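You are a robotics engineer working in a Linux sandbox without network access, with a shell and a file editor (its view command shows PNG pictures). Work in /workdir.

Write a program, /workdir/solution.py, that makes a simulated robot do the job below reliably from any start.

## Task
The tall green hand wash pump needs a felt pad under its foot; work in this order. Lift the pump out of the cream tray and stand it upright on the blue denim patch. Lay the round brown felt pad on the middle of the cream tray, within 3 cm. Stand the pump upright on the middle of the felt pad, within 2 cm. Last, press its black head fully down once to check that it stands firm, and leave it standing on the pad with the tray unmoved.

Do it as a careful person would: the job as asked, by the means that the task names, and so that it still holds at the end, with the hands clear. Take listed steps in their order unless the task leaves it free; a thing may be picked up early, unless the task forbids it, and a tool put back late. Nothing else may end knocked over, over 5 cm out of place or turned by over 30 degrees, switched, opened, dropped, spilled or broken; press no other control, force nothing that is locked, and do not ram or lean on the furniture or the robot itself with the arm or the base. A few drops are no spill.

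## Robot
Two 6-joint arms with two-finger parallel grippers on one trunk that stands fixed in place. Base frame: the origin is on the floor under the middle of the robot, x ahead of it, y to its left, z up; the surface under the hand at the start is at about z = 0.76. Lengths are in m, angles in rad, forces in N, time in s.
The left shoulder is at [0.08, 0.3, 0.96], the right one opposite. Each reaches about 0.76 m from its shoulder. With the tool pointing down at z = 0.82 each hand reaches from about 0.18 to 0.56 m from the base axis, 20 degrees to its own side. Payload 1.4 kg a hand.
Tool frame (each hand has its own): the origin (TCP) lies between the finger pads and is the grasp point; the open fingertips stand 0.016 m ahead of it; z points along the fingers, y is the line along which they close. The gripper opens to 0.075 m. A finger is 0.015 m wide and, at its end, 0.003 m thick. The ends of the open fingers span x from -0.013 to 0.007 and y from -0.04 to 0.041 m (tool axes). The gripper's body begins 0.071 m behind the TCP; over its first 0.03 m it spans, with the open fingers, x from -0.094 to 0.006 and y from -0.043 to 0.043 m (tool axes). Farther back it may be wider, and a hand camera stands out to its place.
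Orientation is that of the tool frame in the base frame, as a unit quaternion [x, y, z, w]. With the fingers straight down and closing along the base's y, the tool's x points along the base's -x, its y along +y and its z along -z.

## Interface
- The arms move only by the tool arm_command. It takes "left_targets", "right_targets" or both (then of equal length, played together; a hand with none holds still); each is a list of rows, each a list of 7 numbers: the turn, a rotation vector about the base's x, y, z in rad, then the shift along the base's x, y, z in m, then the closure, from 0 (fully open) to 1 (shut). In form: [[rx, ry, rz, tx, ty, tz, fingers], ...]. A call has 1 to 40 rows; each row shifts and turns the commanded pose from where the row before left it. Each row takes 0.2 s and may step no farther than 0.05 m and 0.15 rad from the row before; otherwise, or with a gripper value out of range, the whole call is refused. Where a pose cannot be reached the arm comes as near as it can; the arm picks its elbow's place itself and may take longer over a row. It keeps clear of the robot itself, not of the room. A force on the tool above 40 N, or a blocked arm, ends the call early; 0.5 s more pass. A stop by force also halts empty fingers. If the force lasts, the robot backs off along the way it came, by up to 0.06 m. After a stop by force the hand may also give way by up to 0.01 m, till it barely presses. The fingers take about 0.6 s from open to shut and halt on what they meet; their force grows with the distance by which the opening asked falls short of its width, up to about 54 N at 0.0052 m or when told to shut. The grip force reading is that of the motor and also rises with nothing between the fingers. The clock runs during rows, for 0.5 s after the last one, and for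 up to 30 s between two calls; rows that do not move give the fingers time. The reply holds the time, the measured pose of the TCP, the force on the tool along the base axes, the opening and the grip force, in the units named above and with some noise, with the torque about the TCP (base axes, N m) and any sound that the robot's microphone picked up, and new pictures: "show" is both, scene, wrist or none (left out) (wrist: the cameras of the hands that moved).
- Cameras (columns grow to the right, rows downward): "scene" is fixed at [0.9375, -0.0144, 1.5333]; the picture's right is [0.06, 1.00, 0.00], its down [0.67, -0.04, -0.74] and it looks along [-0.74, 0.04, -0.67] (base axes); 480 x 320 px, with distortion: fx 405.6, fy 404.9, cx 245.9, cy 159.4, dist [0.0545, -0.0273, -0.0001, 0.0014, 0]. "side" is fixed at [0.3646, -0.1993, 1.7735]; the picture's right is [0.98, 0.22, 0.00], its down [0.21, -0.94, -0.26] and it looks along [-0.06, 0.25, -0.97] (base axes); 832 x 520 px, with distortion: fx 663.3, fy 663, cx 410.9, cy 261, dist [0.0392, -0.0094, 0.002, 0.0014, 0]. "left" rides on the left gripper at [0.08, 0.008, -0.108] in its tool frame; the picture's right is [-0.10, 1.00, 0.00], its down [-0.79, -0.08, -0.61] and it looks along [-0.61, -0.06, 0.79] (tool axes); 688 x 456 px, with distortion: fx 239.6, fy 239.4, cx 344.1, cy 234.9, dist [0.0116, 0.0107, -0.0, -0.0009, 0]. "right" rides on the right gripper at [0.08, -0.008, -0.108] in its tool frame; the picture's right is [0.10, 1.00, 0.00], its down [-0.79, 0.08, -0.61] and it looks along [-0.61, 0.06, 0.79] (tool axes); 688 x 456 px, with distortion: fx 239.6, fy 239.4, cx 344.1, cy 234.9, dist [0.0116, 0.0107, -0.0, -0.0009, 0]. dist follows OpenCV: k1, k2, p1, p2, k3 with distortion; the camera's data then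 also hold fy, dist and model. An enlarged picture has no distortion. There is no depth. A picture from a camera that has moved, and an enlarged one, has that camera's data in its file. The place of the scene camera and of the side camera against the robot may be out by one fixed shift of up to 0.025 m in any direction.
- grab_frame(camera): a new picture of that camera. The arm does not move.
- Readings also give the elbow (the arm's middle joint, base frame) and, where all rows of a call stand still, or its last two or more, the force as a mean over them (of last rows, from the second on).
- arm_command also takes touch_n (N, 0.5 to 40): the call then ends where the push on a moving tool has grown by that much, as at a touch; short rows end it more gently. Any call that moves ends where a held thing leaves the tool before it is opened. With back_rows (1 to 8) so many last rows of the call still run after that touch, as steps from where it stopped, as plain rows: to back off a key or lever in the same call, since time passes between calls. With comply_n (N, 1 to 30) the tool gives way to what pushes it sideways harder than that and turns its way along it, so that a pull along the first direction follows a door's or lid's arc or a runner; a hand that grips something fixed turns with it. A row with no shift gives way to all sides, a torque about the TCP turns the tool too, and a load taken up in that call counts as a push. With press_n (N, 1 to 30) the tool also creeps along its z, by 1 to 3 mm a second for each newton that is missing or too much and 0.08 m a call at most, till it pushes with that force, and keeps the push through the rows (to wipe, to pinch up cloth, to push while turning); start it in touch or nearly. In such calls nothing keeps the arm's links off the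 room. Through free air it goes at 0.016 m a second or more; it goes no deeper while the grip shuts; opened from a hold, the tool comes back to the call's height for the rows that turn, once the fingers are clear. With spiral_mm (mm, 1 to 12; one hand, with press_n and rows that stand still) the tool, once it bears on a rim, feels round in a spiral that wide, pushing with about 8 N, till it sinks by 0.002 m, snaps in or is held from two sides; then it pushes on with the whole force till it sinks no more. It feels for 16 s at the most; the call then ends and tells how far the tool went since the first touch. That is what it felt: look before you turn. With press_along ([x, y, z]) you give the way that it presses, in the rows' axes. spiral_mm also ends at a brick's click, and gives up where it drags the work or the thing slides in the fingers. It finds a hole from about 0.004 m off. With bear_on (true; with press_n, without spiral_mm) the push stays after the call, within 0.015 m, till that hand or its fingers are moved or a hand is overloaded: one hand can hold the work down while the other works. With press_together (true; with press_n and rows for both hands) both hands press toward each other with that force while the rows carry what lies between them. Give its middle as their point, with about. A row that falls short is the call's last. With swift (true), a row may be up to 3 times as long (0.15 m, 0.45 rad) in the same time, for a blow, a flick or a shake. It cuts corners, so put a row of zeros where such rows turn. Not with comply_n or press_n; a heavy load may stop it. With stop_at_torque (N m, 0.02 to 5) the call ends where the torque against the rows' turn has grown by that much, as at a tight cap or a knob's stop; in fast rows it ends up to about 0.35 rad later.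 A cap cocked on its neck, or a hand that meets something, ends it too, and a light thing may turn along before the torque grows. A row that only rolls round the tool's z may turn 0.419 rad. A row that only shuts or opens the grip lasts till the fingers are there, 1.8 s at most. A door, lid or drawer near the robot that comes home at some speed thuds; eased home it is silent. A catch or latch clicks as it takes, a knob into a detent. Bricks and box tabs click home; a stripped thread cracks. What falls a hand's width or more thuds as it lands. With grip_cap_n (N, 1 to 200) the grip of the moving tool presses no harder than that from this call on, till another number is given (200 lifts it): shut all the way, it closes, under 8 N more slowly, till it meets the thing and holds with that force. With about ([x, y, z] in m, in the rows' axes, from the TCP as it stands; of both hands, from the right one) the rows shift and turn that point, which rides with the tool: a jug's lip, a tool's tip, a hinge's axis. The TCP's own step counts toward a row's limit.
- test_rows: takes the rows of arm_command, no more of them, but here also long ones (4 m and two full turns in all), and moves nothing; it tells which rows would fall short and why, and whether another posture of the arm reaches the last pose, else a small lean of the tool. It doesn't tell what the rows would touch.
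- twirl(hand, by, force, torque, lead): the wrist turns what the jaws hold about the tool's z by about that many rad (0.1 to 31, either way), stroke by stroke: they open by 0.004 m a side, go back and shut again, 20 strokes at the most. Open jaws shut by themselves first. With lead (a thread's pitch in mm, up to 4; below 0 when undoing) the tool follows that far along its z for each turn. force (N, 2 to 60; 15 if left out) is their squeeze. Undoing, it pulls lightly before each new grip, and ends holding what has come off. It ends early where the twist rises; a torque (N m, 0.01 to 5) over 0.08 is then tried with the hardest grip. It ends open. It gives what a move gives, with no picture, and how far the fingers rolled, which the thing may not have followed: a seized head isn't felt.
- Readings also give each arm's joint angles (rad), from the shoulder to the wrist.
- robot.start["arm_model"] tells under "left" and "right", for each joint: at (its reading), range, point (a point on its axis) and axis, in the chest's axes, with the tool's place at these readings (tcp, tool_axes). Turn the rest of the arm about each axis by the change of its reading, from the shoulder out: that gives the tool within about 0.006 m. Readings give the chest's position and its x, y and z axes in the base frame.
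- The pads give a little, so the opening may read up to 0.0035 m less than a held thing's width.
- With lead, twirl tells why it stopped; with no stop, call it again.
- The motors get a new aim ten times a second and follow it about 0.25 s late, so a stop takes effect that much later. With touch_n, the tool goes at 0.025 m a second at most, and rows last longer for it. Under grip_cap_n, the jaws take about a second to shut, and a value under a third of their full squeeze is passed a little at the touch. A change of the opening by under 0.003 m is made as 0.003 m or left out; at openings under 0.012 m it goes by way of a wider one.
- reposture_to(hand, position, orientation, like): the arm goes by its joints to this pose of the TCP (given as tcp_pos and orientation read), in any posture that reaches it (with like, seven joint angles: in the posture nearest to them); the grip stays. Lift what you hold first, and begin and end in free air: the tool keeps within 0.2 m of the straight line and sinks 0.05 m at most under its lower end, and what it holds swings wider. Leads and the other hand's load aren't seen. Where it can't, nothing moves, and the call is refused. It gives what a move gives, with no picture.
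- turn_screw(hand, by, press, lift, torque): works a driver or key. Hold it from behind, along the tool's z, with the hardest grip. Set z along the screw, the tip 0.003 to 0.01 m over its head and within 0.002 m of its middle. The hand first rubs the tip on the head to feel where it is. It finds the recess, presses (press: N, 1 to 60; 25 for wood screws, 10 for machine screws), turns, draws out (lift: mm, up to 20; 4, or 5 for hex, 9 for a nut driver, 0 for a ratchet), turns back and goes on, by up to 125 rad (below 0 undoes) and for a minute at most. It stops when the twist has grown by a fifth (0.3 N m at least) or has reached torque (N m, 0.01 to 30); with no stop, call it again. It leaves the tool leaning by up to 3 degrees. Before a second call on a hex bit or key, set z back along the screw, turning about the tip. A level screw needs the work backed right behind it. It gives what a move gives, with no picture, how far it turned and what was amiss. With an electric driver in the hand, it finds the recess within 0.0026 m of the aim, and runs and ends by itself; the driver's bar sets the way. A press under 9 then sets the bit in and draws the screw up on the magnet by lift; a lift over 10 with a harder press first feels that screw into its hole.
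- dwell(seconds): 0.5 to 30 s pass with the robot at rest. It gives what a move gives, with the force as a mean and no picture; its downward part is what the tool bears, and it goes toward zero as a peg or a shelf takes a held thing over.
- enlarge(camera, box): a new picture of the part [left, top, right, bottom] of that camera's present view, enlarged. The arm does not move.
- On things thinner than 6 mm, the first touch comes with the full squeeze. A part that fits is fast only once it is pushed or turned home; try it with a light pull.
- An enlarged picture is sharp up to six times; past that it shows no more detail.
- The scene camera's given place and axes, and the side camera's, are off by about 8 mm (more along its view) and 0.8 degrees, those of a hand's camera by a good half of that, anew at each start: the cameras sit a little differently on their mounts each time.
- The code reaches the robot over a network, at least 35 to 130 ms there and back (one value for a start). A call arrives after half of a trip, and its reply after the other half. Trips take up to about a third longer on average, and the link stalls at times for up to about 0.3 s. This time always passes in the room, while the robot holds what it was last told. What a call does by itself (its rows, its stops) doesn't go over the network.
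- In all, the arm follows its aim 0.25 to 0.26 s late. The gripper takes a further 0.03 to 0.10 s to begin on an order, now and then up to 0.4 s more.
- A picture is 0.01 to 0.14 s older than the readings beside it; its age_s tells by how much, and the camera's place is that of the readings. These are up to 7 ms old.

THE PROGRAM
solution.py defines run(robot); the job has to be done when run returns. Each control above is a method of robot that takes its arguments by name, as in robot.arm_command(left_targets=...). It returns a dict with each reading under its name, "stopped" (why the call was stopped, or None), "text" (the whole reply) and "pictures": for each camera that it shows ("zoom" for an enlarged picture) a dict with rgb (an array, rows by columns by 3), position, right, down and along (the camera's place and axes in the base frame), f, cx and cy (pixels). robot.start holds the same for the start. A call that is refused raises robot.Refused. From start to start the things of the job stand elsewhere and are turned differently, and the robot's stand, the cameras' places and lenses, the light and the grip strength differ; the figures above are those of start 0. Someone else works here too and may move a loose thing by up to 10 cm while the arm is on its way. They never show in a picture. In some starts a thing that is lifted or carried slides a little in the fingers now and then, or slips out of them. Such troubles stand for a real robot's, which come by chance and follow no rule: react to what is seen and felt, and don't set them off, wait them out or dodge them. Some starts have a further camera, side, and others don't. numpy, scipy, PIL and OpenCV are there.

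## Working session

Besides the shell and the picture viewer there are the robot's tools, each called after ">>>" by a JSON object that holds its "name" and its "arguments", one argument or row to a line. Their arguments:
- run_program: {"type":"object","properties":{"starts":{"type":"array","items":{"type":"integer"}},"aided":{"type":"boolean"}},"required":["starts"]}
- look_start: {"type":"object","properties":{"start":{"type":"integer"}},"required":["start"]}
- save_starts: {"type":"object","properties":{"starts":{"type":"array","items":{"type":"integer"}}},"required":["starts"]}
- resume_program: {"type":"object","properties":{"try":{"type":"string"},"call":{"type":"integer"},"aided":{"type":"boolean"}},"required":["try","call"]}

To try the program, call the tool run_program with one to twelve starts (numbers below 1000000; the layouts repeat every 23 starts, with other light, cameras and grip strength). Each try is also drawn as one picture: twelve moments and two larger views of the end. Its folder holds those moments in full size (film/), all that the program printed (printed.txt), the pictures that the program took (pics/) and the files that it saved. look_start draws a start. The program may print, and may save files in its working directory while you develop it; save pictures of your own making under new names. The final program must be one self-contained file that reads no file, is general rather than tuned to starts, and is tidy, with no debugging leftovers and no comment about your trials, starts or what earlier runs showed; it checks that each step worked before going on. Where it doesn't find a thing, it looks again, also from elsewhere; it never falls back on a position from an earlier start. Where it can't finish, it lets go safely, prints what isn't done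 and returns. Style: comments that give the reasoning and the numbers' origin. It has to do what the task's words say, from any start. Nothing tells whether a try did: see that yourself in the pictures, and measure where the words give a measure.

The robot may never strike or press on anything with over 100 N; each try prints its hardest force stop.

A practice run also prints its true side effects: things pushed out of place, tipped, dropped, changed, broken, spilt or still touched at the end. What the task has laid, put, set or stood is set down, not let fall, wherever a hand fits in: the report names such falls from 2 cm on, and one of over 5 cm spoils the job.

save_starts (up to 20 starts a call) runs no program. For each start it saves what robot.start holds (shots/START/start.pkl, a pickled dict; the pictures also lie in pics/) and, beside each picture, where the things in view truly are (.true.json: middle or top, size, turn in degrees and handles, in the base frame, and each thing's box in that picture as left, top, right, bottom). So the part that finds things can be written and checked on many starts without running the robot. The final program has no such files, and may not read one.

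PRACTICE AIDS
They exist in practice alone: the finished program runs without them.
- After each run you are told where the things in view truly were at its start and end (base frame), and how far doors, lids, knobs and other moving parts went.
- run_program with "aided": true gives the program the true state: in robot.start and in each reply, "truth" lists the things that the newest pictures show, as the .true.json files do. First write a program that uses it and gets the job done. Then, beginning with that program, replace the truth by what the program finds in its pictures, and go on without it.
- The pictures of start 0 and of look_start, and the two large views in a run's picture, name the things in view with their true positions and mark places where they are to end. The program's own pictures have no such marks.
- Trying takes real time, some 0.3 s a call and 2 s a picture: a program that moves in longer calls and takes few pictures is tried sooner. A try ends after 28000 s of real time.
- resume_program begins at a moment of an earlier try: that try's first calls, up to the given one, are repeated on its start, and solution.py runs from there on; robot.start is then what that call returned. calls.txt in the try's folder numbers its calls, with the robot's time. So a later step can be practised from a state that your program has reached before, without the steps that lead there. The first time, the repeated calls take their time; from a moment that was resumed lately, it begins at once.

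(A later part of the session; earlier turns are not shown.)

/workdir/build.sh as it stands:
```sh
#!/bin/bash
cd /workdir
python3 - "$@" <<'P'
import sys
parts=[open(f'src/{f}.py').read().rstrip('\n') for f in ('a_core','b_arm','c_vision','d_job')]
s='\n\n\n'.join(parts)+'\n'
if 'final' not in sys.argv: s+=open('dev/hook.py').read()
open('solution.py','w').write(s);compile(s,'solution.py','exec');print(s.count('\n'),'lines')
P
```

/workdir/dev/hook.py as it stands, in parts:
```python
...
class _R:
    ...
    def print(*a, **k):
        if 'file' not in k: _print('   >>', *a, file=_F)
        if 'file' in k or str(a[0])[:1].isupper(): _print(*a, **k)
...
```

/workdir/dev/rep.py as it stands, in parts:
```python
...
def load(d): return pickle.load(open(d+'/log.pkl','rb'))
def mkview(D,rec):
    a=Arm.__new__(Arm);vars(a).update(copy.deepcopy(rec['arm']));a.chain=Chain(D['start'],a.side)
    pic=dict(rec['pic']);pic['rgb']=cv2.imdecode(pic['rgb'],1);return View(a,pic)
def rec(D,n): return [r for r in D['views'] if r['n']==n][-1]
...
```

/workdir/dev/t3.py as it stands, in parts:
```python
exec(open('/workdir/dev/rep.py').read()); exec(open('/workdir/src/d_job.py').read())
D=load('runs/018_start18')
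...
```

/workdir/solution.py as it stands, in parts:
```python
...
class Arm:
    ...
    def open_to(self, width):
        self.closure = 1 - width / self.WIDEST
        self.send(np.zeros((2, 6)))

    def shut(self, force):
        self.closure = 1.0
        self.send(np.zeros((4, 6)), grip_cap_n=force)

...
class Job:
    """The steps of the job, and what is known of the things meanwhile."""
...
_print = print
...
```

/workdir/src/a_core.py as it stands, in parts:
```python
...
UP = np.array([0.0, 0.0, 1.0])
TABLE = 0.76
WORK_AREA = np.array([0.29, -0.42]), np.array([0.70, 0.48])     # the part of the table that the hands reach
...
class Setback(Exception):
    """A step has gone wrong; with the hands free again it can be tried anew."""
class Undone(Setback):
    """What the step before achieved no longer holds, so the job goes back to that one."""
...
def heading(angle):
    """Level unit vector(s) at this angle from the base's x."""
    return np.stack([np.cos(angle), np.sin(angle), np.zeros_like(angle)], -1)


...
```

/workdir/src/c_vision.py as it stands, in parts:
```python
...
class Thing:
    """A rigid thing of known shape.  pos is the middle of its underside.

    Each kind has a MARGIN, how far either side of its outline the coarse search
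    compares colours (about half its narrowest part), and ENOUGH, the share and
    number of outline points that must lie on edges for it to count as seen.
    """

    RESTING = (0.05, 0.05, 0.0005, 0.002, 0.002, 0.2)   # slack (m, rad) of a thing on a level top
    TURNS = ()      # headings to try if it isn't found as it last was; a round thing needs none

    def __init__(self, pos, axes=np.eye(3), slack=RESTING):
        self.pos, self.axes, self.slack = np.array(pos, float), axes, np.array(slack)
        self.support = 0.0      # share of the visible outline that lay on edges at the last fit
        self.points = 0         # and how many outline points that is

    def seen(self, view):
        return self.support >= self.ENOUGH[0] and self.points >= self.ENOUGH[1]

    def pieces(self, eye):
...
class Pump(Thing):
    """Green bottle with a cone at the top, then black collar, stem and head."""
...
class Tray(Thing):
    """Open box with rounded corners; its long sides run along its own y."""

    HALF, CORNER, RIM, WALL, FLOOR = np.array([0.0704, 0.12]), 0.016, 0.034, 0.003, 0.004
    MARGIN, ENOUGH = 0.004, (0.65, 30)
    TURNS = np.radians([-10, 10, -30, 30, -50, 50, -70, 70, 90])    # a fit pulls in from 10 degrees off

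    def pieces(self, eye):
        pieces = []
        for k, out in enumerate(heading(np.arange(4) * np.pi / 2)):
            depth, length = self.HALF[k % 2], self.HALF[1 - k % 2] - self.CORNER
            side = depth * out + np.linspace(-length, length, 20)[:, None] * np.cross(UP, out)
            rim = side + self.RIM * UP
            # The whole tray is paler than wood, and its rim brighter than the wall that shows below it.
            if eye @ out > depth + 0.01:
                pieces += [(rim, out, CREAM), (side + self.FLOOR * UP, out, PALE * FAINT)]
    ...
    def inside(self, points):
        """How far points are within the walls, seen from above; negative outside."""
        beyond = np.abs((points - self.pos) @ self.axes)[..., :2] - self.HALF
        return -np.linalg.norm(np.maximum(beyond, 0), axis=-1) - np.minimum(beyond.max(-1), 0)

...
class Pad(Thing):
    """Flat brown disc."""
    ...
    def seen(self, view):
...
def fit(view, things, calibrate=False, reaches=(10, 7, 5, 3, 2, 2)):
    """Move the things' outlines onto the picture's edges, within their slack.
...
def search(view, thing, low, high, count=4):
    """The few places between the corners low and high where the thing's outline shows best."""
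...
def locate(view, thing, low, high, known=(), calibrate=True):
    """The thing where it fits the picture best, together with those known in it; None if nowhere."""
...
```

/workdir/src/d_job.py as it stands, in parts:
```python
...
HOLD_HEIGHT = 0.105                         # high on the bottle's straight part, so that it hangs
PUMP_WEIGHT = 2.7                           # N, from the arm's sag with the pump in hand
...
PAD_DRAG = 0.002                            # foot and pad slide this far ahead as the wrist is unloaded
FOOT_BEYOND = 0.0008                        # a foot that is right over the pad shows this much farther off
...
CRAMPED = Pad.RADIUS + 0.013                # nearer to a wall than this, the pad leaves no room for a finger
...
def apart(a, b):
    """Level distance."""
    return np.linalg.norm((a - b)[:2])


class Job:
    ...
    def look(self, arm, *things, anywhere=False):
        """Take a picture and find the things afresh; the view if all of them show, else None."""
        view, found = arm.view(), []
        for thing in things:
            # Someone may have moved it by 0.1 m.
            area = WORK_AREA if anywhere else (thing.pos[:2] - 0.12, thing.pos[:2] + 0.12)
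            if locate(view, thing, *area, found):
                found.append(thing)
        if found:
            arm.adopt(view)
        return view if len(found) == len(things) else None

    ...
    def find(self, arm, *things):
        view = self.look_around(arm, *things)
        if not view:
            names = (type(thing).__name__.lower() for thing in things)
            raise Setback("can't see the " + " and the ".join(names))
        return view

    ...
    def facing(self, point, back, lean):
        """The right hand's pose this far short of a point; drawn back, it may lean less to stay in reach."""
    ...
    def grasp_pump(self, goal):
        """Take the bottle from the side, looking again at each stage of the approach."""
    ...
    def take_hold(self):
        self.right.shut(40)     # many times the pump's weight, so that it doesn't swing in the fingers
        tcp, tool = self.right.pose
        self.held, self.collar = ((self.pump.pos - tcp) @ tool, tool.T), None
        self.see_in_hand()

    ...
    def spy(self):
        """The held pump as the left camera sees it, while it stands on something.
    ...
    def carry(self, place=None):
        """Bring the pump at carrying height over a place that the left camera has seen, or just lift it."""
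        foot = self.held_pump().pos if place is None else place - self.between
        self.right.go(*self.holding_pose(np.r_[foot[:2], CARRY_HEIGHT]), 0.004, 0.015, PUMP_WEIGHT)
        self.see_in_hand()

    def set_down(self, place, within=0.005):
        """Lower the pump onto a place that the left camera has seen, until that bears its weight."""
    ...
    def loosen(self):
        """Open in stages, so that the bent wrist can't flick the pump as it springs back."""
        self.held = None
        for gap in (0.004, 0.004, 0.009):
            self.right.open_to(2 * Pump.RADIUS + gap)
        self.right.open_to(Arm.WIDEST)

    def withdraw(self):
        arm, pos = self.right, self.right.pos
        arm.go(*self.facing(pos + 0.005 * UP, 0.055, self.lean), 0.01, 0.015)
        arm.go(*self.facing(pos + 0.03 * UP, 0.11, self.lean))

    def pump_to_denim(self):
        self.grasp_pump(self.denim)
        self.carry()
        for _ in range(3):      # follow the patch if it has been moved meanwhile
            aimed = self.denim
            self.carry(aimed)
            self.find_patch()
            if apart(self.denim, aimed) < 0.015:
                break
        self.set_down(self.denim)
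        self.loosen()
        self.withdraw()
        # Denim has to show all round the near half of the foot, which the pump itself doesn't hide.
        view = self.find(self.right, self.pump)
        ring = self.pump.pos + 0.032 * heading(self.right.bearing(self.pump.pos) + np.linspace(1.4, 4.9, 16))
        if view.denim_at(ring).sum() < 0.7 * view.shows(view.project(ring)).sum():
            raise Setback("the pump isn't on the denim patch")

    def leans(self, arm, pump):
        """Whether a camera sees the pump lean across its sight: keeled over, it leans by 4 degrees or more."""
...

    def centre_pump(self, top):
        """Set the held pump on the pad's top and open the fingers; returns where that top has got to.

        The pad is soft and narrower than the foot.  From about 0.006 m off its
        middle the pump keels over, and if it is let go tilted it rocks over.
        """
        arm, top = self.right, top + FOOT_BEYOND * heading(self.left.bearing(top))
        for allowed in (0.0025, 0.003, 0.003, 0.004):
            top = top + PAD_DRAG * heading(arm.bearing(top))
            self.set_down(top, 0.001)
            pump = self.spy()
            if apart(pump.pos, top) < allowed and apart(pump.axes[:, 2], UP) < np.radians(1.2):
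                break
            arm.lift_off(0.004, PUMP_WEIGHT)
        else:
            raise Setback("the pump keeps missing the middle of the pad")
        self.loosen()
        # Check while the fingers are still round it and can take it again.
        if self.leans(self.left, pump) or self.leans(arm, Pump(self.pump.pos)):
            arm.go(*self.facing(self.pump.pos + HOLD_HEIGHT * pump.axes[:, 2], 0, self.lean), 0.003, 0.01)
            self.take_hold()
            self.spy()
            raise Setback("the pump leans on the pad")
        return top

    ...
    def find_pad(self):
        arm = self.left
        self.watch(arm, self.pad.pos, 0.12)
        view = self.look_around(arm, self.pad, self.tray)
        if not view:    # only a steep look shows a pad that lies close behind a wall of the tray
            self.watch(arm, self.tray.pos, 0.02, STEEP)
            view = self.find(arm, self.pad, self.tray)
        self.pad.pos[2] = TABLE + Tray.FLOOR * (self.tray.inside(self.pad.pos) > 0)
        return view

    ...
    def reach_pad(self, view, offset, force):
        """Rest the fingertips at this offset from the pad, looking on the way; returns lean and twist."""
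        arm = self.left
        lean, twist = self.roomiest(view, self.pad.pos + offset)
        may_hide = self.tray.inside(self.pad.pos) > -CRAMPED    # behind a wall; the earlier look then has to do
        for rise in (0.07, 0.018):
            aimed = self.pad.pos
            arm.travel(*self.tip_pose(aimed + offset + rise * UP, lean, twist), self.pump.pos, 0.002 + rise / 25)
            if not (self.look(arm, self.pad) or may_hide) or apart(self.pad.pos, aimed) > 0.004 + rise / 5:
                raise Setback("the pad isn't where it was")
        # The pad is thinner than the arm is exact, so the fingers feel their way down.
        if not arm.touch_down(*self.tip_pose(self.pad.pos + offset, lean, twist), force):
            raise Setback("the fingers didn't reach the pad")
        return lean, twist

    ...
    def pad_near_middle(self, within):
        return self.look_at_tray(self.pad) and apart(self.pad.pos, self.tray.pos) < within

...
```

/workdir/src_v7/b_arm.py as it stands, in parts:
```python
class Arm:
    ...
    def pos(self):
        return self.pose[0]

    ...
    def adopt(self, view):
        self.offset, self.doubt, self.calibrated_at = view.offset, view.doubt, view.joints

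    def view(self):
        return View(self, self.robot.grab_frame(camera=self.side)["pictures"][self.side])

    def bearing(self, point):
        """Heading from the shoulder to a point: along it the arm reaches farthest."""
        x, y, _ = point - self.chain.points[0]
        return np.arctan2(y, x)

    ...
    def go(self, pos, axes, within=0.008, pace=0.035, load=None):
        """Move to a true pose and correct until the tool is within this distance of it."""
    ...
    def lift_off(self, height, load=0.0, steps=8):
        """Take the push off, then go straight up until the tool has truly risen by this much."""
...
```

```bash
cd /workdir && python3 -c "
import cv2,numpy as np
fs=['039_start111/v094l.jpg','039_start111/v098l.jpg','039_start111/v104l.jpg','039_start111/v278l.jpg','039_start110/v050l.jpg','039_start110/v088l.jpg']
ims=[cv2.resize(cv2.imread('runs/'+f),None,fx=.5,fy=.5,interpolation=cv2.INTER_AREA) for f in fs]
cv2.imwrite('/tmp/m.png',np.vstack([np.hstack(ims[:3]),np.hstack(ims[3:])]))"; grep -E "PIC left|locate Pad|locate HeldPump|leans [01]|locate Pump" runs/039_start112/trace.txt | sed 's/denim.*//; s/dtcp.*//' | awk '/HeldPump/{n++} n>=1' | grep -B3 -A1 -E "HeldPump|leans" | tail -32
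```

```text
     locate HeldPump 1.00/44 [501.8  55.6 764.2] tilt [0.1 0. ] moved [ 6.7 -1.  -0.1] 
28 PIC left foot [ 476.8 -210.2  814. ] tilt [-1. -1.]/1 pad [422 261 762] tray [485  50] 
--
166 PIC left foot [480.2  -9.  804. ] tilt [1. 0.]/0 pad [474  56 766] tray [485  50] 
     locate Pad 1.00/32 [489.7  62.3 763.8] tilt [ 0. -0.] moved [ 0.8  0.6 -0.1] 
179 PIC left foot [471.   57.2 767. ] tilt [0. 1.]/1 pad [474  56 765] tray [485  50] 
     locate HeldPump 1.00/44 [487.2  62.7 767.9] tilt [0.4 0.6] moved [-1.3 -0.  -0.1] 
197 PIC left foot [475.8  62.8 767. ] tilt [-1. -1.]/1 pad [475  57 765] tray [485  50] 
     locate HeldPump 1.00/44 [492.5  68.  767.9] tilt [-0.3 -0.5] moved [-0.8  1.2 -0.1] 
220 PIC left foot [480.8  61.  767. ] tilt [-1.  0.]/1 pad [476  57 765] tray [485  50] 
     locate HeldPump 1.00/44 [496.6  66.7 767.9] tilt [-0.1 -0.2] moved [ 0.6 -0.5 -0.1] 
225 PIC left foot [480.2  61.2 768. ] tilt [1. 1.]/1 pad [476  57 766] tray [485  50] 
   >> leans 0
   >> leans 0
230 PIC left foot [481.   61.2 768. ] tilt [0. 1.]/0 pad [476  57 766] tray [485  50] 
```

View /tmp/m.png

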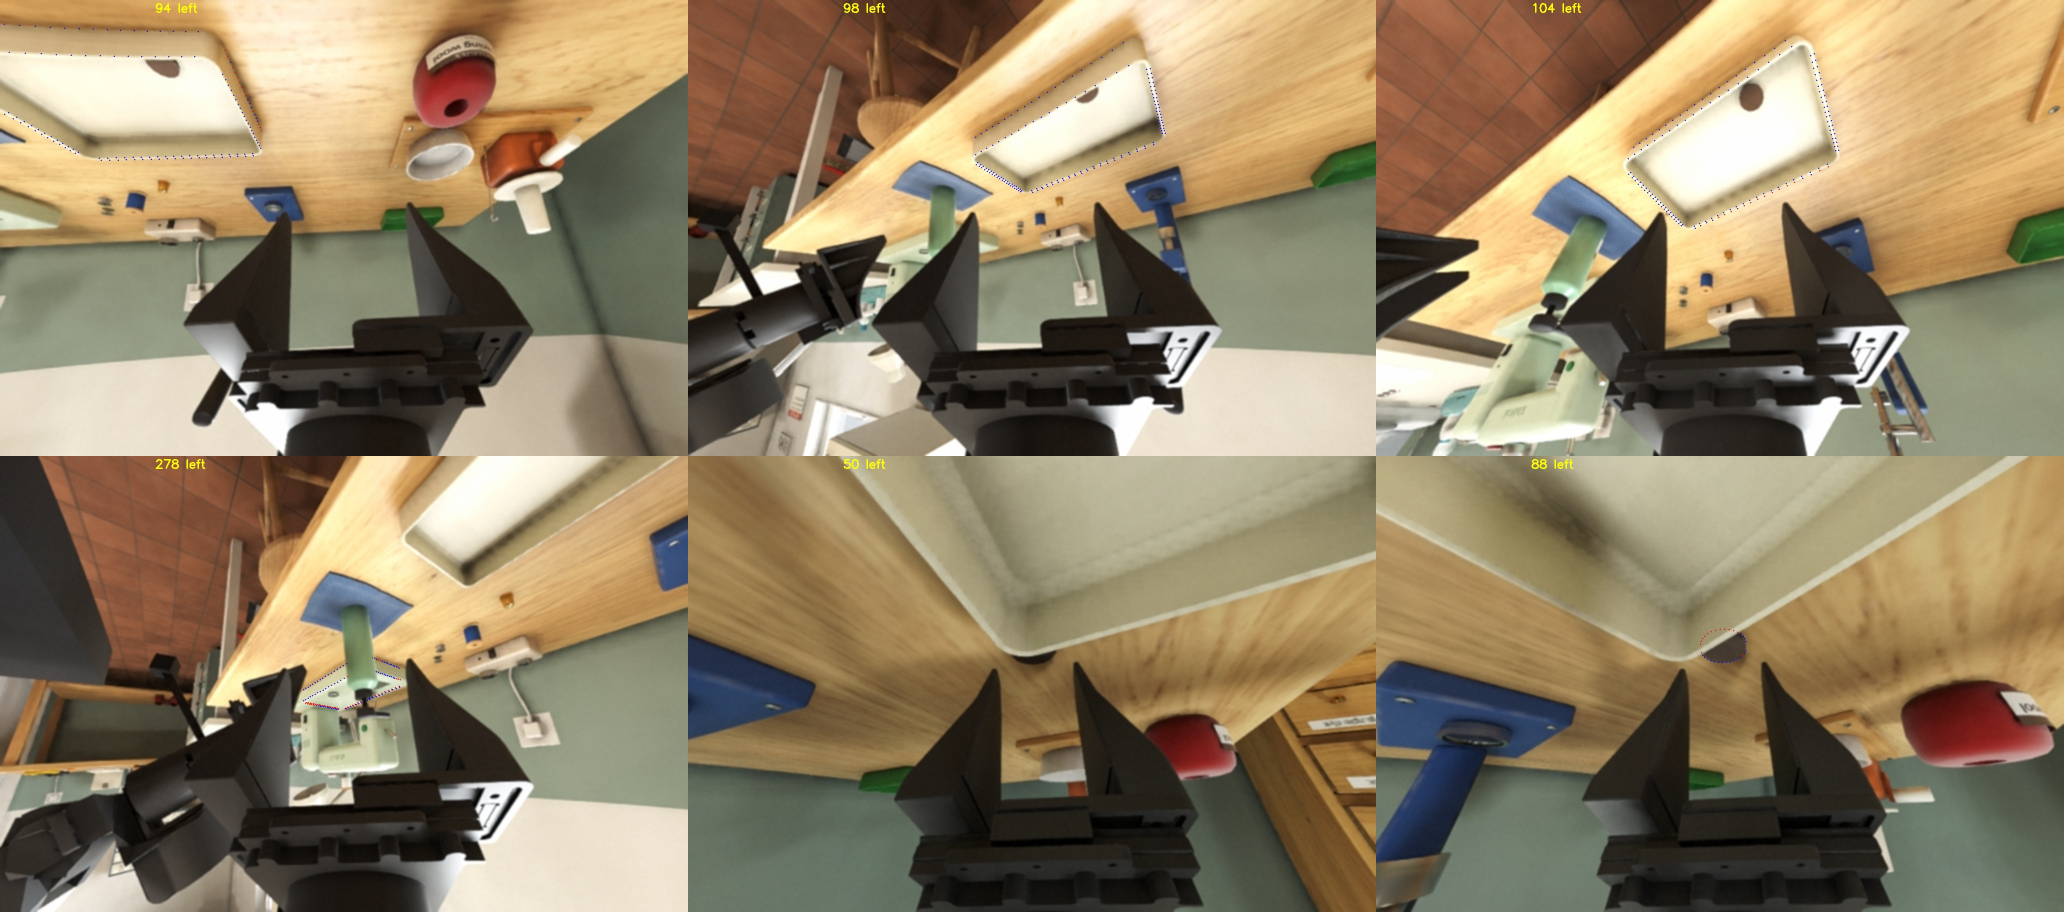

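```bash
cd /workdir && cat > dev/slips2.py <<'E'
import pickle,glob,numpy as np,collections
from concurrent.futures import ProcessPoolExecutor
def one(d):
    try: D=pickle.load(open(d+'/log.pkl','rb'))
    except Exception: return []
    out=[]
    for side,lo,hi in (('right',.04,.05),('left',.02,.031)):
        held=False
        for name,k,r in D['log']:
            if name!='arm_command' or side+'_targets' not in k: continue
            rows=np.array(k[side+'_targets']); p=np.array(r[side+'_tcp_pos'])
            if not held and rows[-1,6]==1 and lo<r[side+'_width']<hi and not np.any(rows[:,:6]):
                held=True;p0=p;n=0;t0=r['time'];last=p;continue
            if held:
                n+=1
                if r['stopped'] and 'left the tool' in r['stopped']:
                    out.append((d[5:],side,'SLIP',n,round(r['time']-t0,1),((p-p0)*1000).round().tolist(),((last-p0)*1000).round().tolist()));held=False
                elif rows[-1,6]<1: out.append((d[5:],side,'ok',n));held=False
                last=p
    return out
with ProcessPoolExecutor(2) as ex: R=sum(ex.map(one,sorted(glob.glob('runs/0[123]*'))),[])
print(collections.Counter((r[1],r[2]) for r in R))
for r in R:
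    if r[2]=='SLIP': print(r[0],r[1][0],*r[3:])
E
python3 dev/slips2.py | cut -c1-100 | column -c 200
```

```text
bash: column: command not found
```

```bash
cd /workdir && python3 dev/slips2.py | sed 's/\.0//g; s/_start/:/' | paste - - | cut -c1-170
```

```text
Counter({('right', 'ok'): 276, ('left', 'ok'): 152, ('right', 'SLIP'): 36, ('left', 'SLIP'): 6})	011:8 r 1 2.6 [11, 4, 66] [0, 0, 0]
011:8 r 1 2.4 [11, 3, 63] [0, 0, 0]	015:8 r 1 1.6 [10, 1, 52] [0, 0, 0]
015:8 r 1 1.9 [9, 3, 56] [0, 0, 0]	016:22 r 1 3.6 [12, 2, 67] [0, 0, 0]
019:1002 r 1 2.8 [5, 5, 62] [0, 0, 0]	020:2001 r 1 3.3 [8, 6, 71] [0, 0, 0]
020:2001 l 3 5.3 [-2, -55, 43] [2, -1, 42]	020:2002 r 1 2.3 [6, 3, 56] [0, 0, 0]
020:2002 r 1 2.8 [10, 2, 68] [0, 0, 0]	020:2008 r 1 3 [6, 3, 57] [0, 0, 0]
020:2008 r 1 3.1 [5, 4, 61] [0, 0, 0]	021:2011 r 1 3.1 [7, 5, 59] [0, 0, 0]
021:2011 r 1 2.7 [9, 0, 65] [0, 0, 0]	021:2014 r 1 2.1 [10, 1, 57] [0, 0, 0]
021:2015 r 1 2.3 [8, 2, 57] [0, 0, 0]	021:2015 r 1 2.4 [9, 1, 57] [0, 0, 0]
022:2010 r 1 2.3 [9, 3, 60] [0, 0, 0]	022:2014 r 1 2.7 [10, 2, 67] [0, 0, 0]
023:2014 r 1 2.6 [6, -0, 55] [0, 0, 0]	025:17 r 1 2.4 [8, 2, 57] [0, 0, 0]
025:17 l 3 5.1 [-23, -42, 37] [-0, -1, 38]	028:1 r 1 2.5 [4, 6, 59] [0, 0, 0]
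028:10 l 7 13.2 [-5, -158, 7] [-6, -157, 18]	028:19 r 1 2.2 [8, 6, 60] [0, 0, 0]
029:1 r 1 3.7 [6, 5, 67] [0, 0, 0]	031:1 r 1 2.7 [10, 3, 62] [0, 0, 0]
032:1 l 3 7.3 [40, -206, 47] [-0, -2, 41]	032:1 l 6 18.5 [14, -81, 19] [16, -78, 50]
032:11 r 1 3.6 [3, 8, 62] [0, 0, 0]	037:10 r 1 2.4 [10, 3, 53] [0, 0, 0]
037:17 r 1 3 [3, 3, 59] [0, 0, 0]	037:21 r 1 2.8 [5, 4, 60] [0, 0, 0]
037:21 r 1 2.8 [11, 1, 70] [0, 0, 0]	037:4 r 1 2.6 [13, 1, 63] [0, 0, 0]
039:111 r 1 3.3 [5, 5, 60] [0, 0, 0]	039:111 l 3 7.4 [-14, -229, 45] [0, -2, 42]
039:112 r 1 2.4 [7, -0, 53] [0, 0, 0]	039:112 r 1 2.1 [9, 3, 58] [0, 0, 0]
039:112 r 1 3.2 [7, -2, 61] [0, 0, 0]	039:115 r 1 2.9 [8, 6, 64] [0, 0, 0]
039:116 r 1 2.9 [7, 1, 55] [0, 0, 0]	
```

```bash
cd /workdir && python3 - <<'E'
p='src/c_vision.py'; s=open(p).read()
s=s.replace('''    TURNS = ()      # headings to try if it isn't found as it last was; a round thing needs none
''','''    TURNS = ()      # headings to try if it isn't found as it last was; a round thing needs none
    STRAY = 1.0     # how far from its last place it is looked for at the most
''')
s=s.replace('''    # a fit pulls in from 10 degrees off
''','''    # a fit pulls in from 10 degrees off
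    STRAY = 0.22    # it has to lie between the arms, and out at the sides other pale boxes would pass for it
''')
open(p,'w').write(s)
p='src/d_job.py'; s=open(p).read()
s=s.replace('''            # Someone may have moved it by 0.1 m.
            area = WORK_AREA if anywhere else (thing.pos[:2] - 0.12, thing.pos[:2] + 0.12)
            if locate(view, thing, *area, found):
''','''            stray = thing.STRAY if anywhere else 0.12   # someone may have moved it by 0.1 m
            area = np.clip([thing.pos[:2] - stray, thing.pos[:2] + stray], *WORK_AREA)
            if locate(view, thing, *area, found):
''')
s=s.replace('''            view = self.find(arm, self.pad, self.tray)
        self.pad.pos[2]''','''            view = self.look(arm, self.pad, self.tray, anywhere=True)
        if not view:
            raise Setback("can't see the pad")
        self.pad.pos[2]''')
s=s.replace('''        may_hide = self.tray.inside(self.pad.pos) > -CRAMPED    # behind a wall; the earlier look then has to do
''','''        # From low down, a wall hides a pad up to 0.06 m behind it; the earlier look then has to do.
        may_hide = self.tray.inside(self.pad.pos) > -0.06
''')
old=s[s.index("    def centre_pump(self, top):"):s.index("        self.withdraw()\n        view, pump, pad = self.left.view()")]
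new='''    def centre_pump(self):
        """Set the held pump on the pad; returns the middle of the pad's top, and the pump as seen there.

        The pad is soft and narrower than the foot.  From about 0.006 m off its
        middle the pump keels over, and if it is let go tilted it rocks over.
        """
        for allowed in (0.0025, 0.003, 0.003, 0.004):
            # Look at the pad at the last moment, with the pump waiting beside it and not hiding it.
            self.carry(self.tray.pos + self.tray.axes @ [0, -0.06, 0])
            if not self.pad_near_middle(0.022):
                raise Undone("the pad has left the middle of the tray")
            top = np.r_[self.pad.pos[:2], TABLE + Tray.FLOOR + Pad.HEIGHT]
            top += PAD_DRAG * heading(self.right.bearing(top)) + FOOT_BEYOND * heading(self.left.bearing(top))
            self.carry(top)
            self.set_down(top, 0.001)
            pump = self.spy()
            if apart(pump.pos, top) < allowed and apart(pump.axes[:, 2], UP) < np.radians(1.2):
                return top, pump
            self.right.lift_off(0.004, PUMP_WEIGHT)
            self.carry()
        raise Setback("the pump keeps missing the middle of the pad")

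    def pump_to_pad(self):
        arm = self.right
        self.grasp_pump(self.tray.pos)
        self.carry()
        if "right" in self.at_tray:
            arm.adopt(self.at_tray["right"])
        top, pump = self.centre_pump()
        self.loosen()
        # Check while the fingers are still round it and can take it again.
        if self.leans(self.left, pump) or self.leans(arm, Pump(self.pump.pos)):
            arm.go(*self.facing(self.pump.pos + HOLD_HEIGHT * pump.axes[:, 2], 0, self.lean), 0.003, 0.01)
            self.take_hold()
            self.spy()
            raise Setback("the pump leans on the pad")
'''
s=s.replace(old,new)
open(p,'w').write(s)
E
grep -n "self.find(" src/d_job.py
cat > /tmp/pt.py <<'E'
exec(open('/workdir/dev/rep.py').read())
D=load('/workdir/runs/039_start111')
for n in (94,96,98,100,104):
    r=rec(D,n); v=mkview(D,r)
    c=[c for c in r['calls'] if c[:2]==('locate','Tray')][0]; t=Tray([0,0,0]); vars(t).update(c[2])
    p=Pad([.503,.332,TABLE],t); ok=locate(v,p,*WORK_AREA)
    q=Pad([.446,.152,TABLE+.004],t); v=mkview(D,r); fit(v,[q],True)
    print(n,ok,p.pos*1000,'| at truth',q.pos*1000,round(q.support,2),q.points,q.seen(v),round(np.linalg.norm(q.pos-v.eye),2),[(x*1000).round()[:2] for x in search(mkview(D,r),Pad([.503,.332,TABLE],t),*WORK_AREA)])
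E
python3 /tmp/pt.py
```

```text
130:        self.find(self.right, self.pump, tray)
147:        self.find(arm, self.pump)
257:        view = self.find(self.right, self.pump)
315:        self.find(arm, self.pump)
94 False [503. 332. 760.] | at truth [447.9 152.1 764. ] 1.0 16.0 True 0.36 [array([527., 487.]), array([726., 136.]), array([726., 200.]), array([ 728., -102.])]
96 False [503. 332. 760.] | at truth [443.9 151.3 764. ] 1.0 11.0 False 0.38 [array([542., 486.]), array([721., 135.]), array([724., 210.]), array([ 726., -104.])]
98 False [503. 332. 760.] | at truth [446.3 146.7 764. ] 1.0 15.0 False 0.34 [array([724., 132.]), array([726., 206.]), array([724., 161.]), array([ 728., -106.])]
100 False [503. 332. 760.] | at truth [439.8 156.2 764. ] 1.0 5.0 False 0.39 [array([542., 494.]), array([711., 145.]), array([713., 206.]), array([712., -86.])]
104 True [445.3 154.2 760. ] | at truth [444.4 154.1 764. ] 1.0 26.0 True 0.32 [array([444., 154.]), array([722., -94.]), array([718., 216.]), array([680., -10.])]
```

```bash
cd /workdir && cat > dev/t_drop.py <<'E'

_cpd = Job.carry_pad; _cnt = [0]
def _cpd2(self, place, lean, *a, **k):
    _cnt[0] += 1
    if _cnt[0] == 2:
        g = np.random.default_rng(); f = g.uniform(0.15, 0.9)
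        at = self.pad.pos + f * (place - self.pad.pos) + g.uniform(-0.025, 0.025, 3)
        _cpd(self, at, lean); self.left.open_to(0.04); self.left.shut(10); _print('DROP', at[:2] * 1000)
        raise Setback('dropped for the test')
    return _cpd(self, place, lean, *a, **k)
Job.carry_pad = _cpd2
E
./build.sh && cat dev/t_drop.py >> solution.py; awk 'length>120' src/*.py; cd /tmp/imp && python3 -c "import runpy; runpy.run_path('/workdir/solution.py')"
```

```text
1438 lines
```

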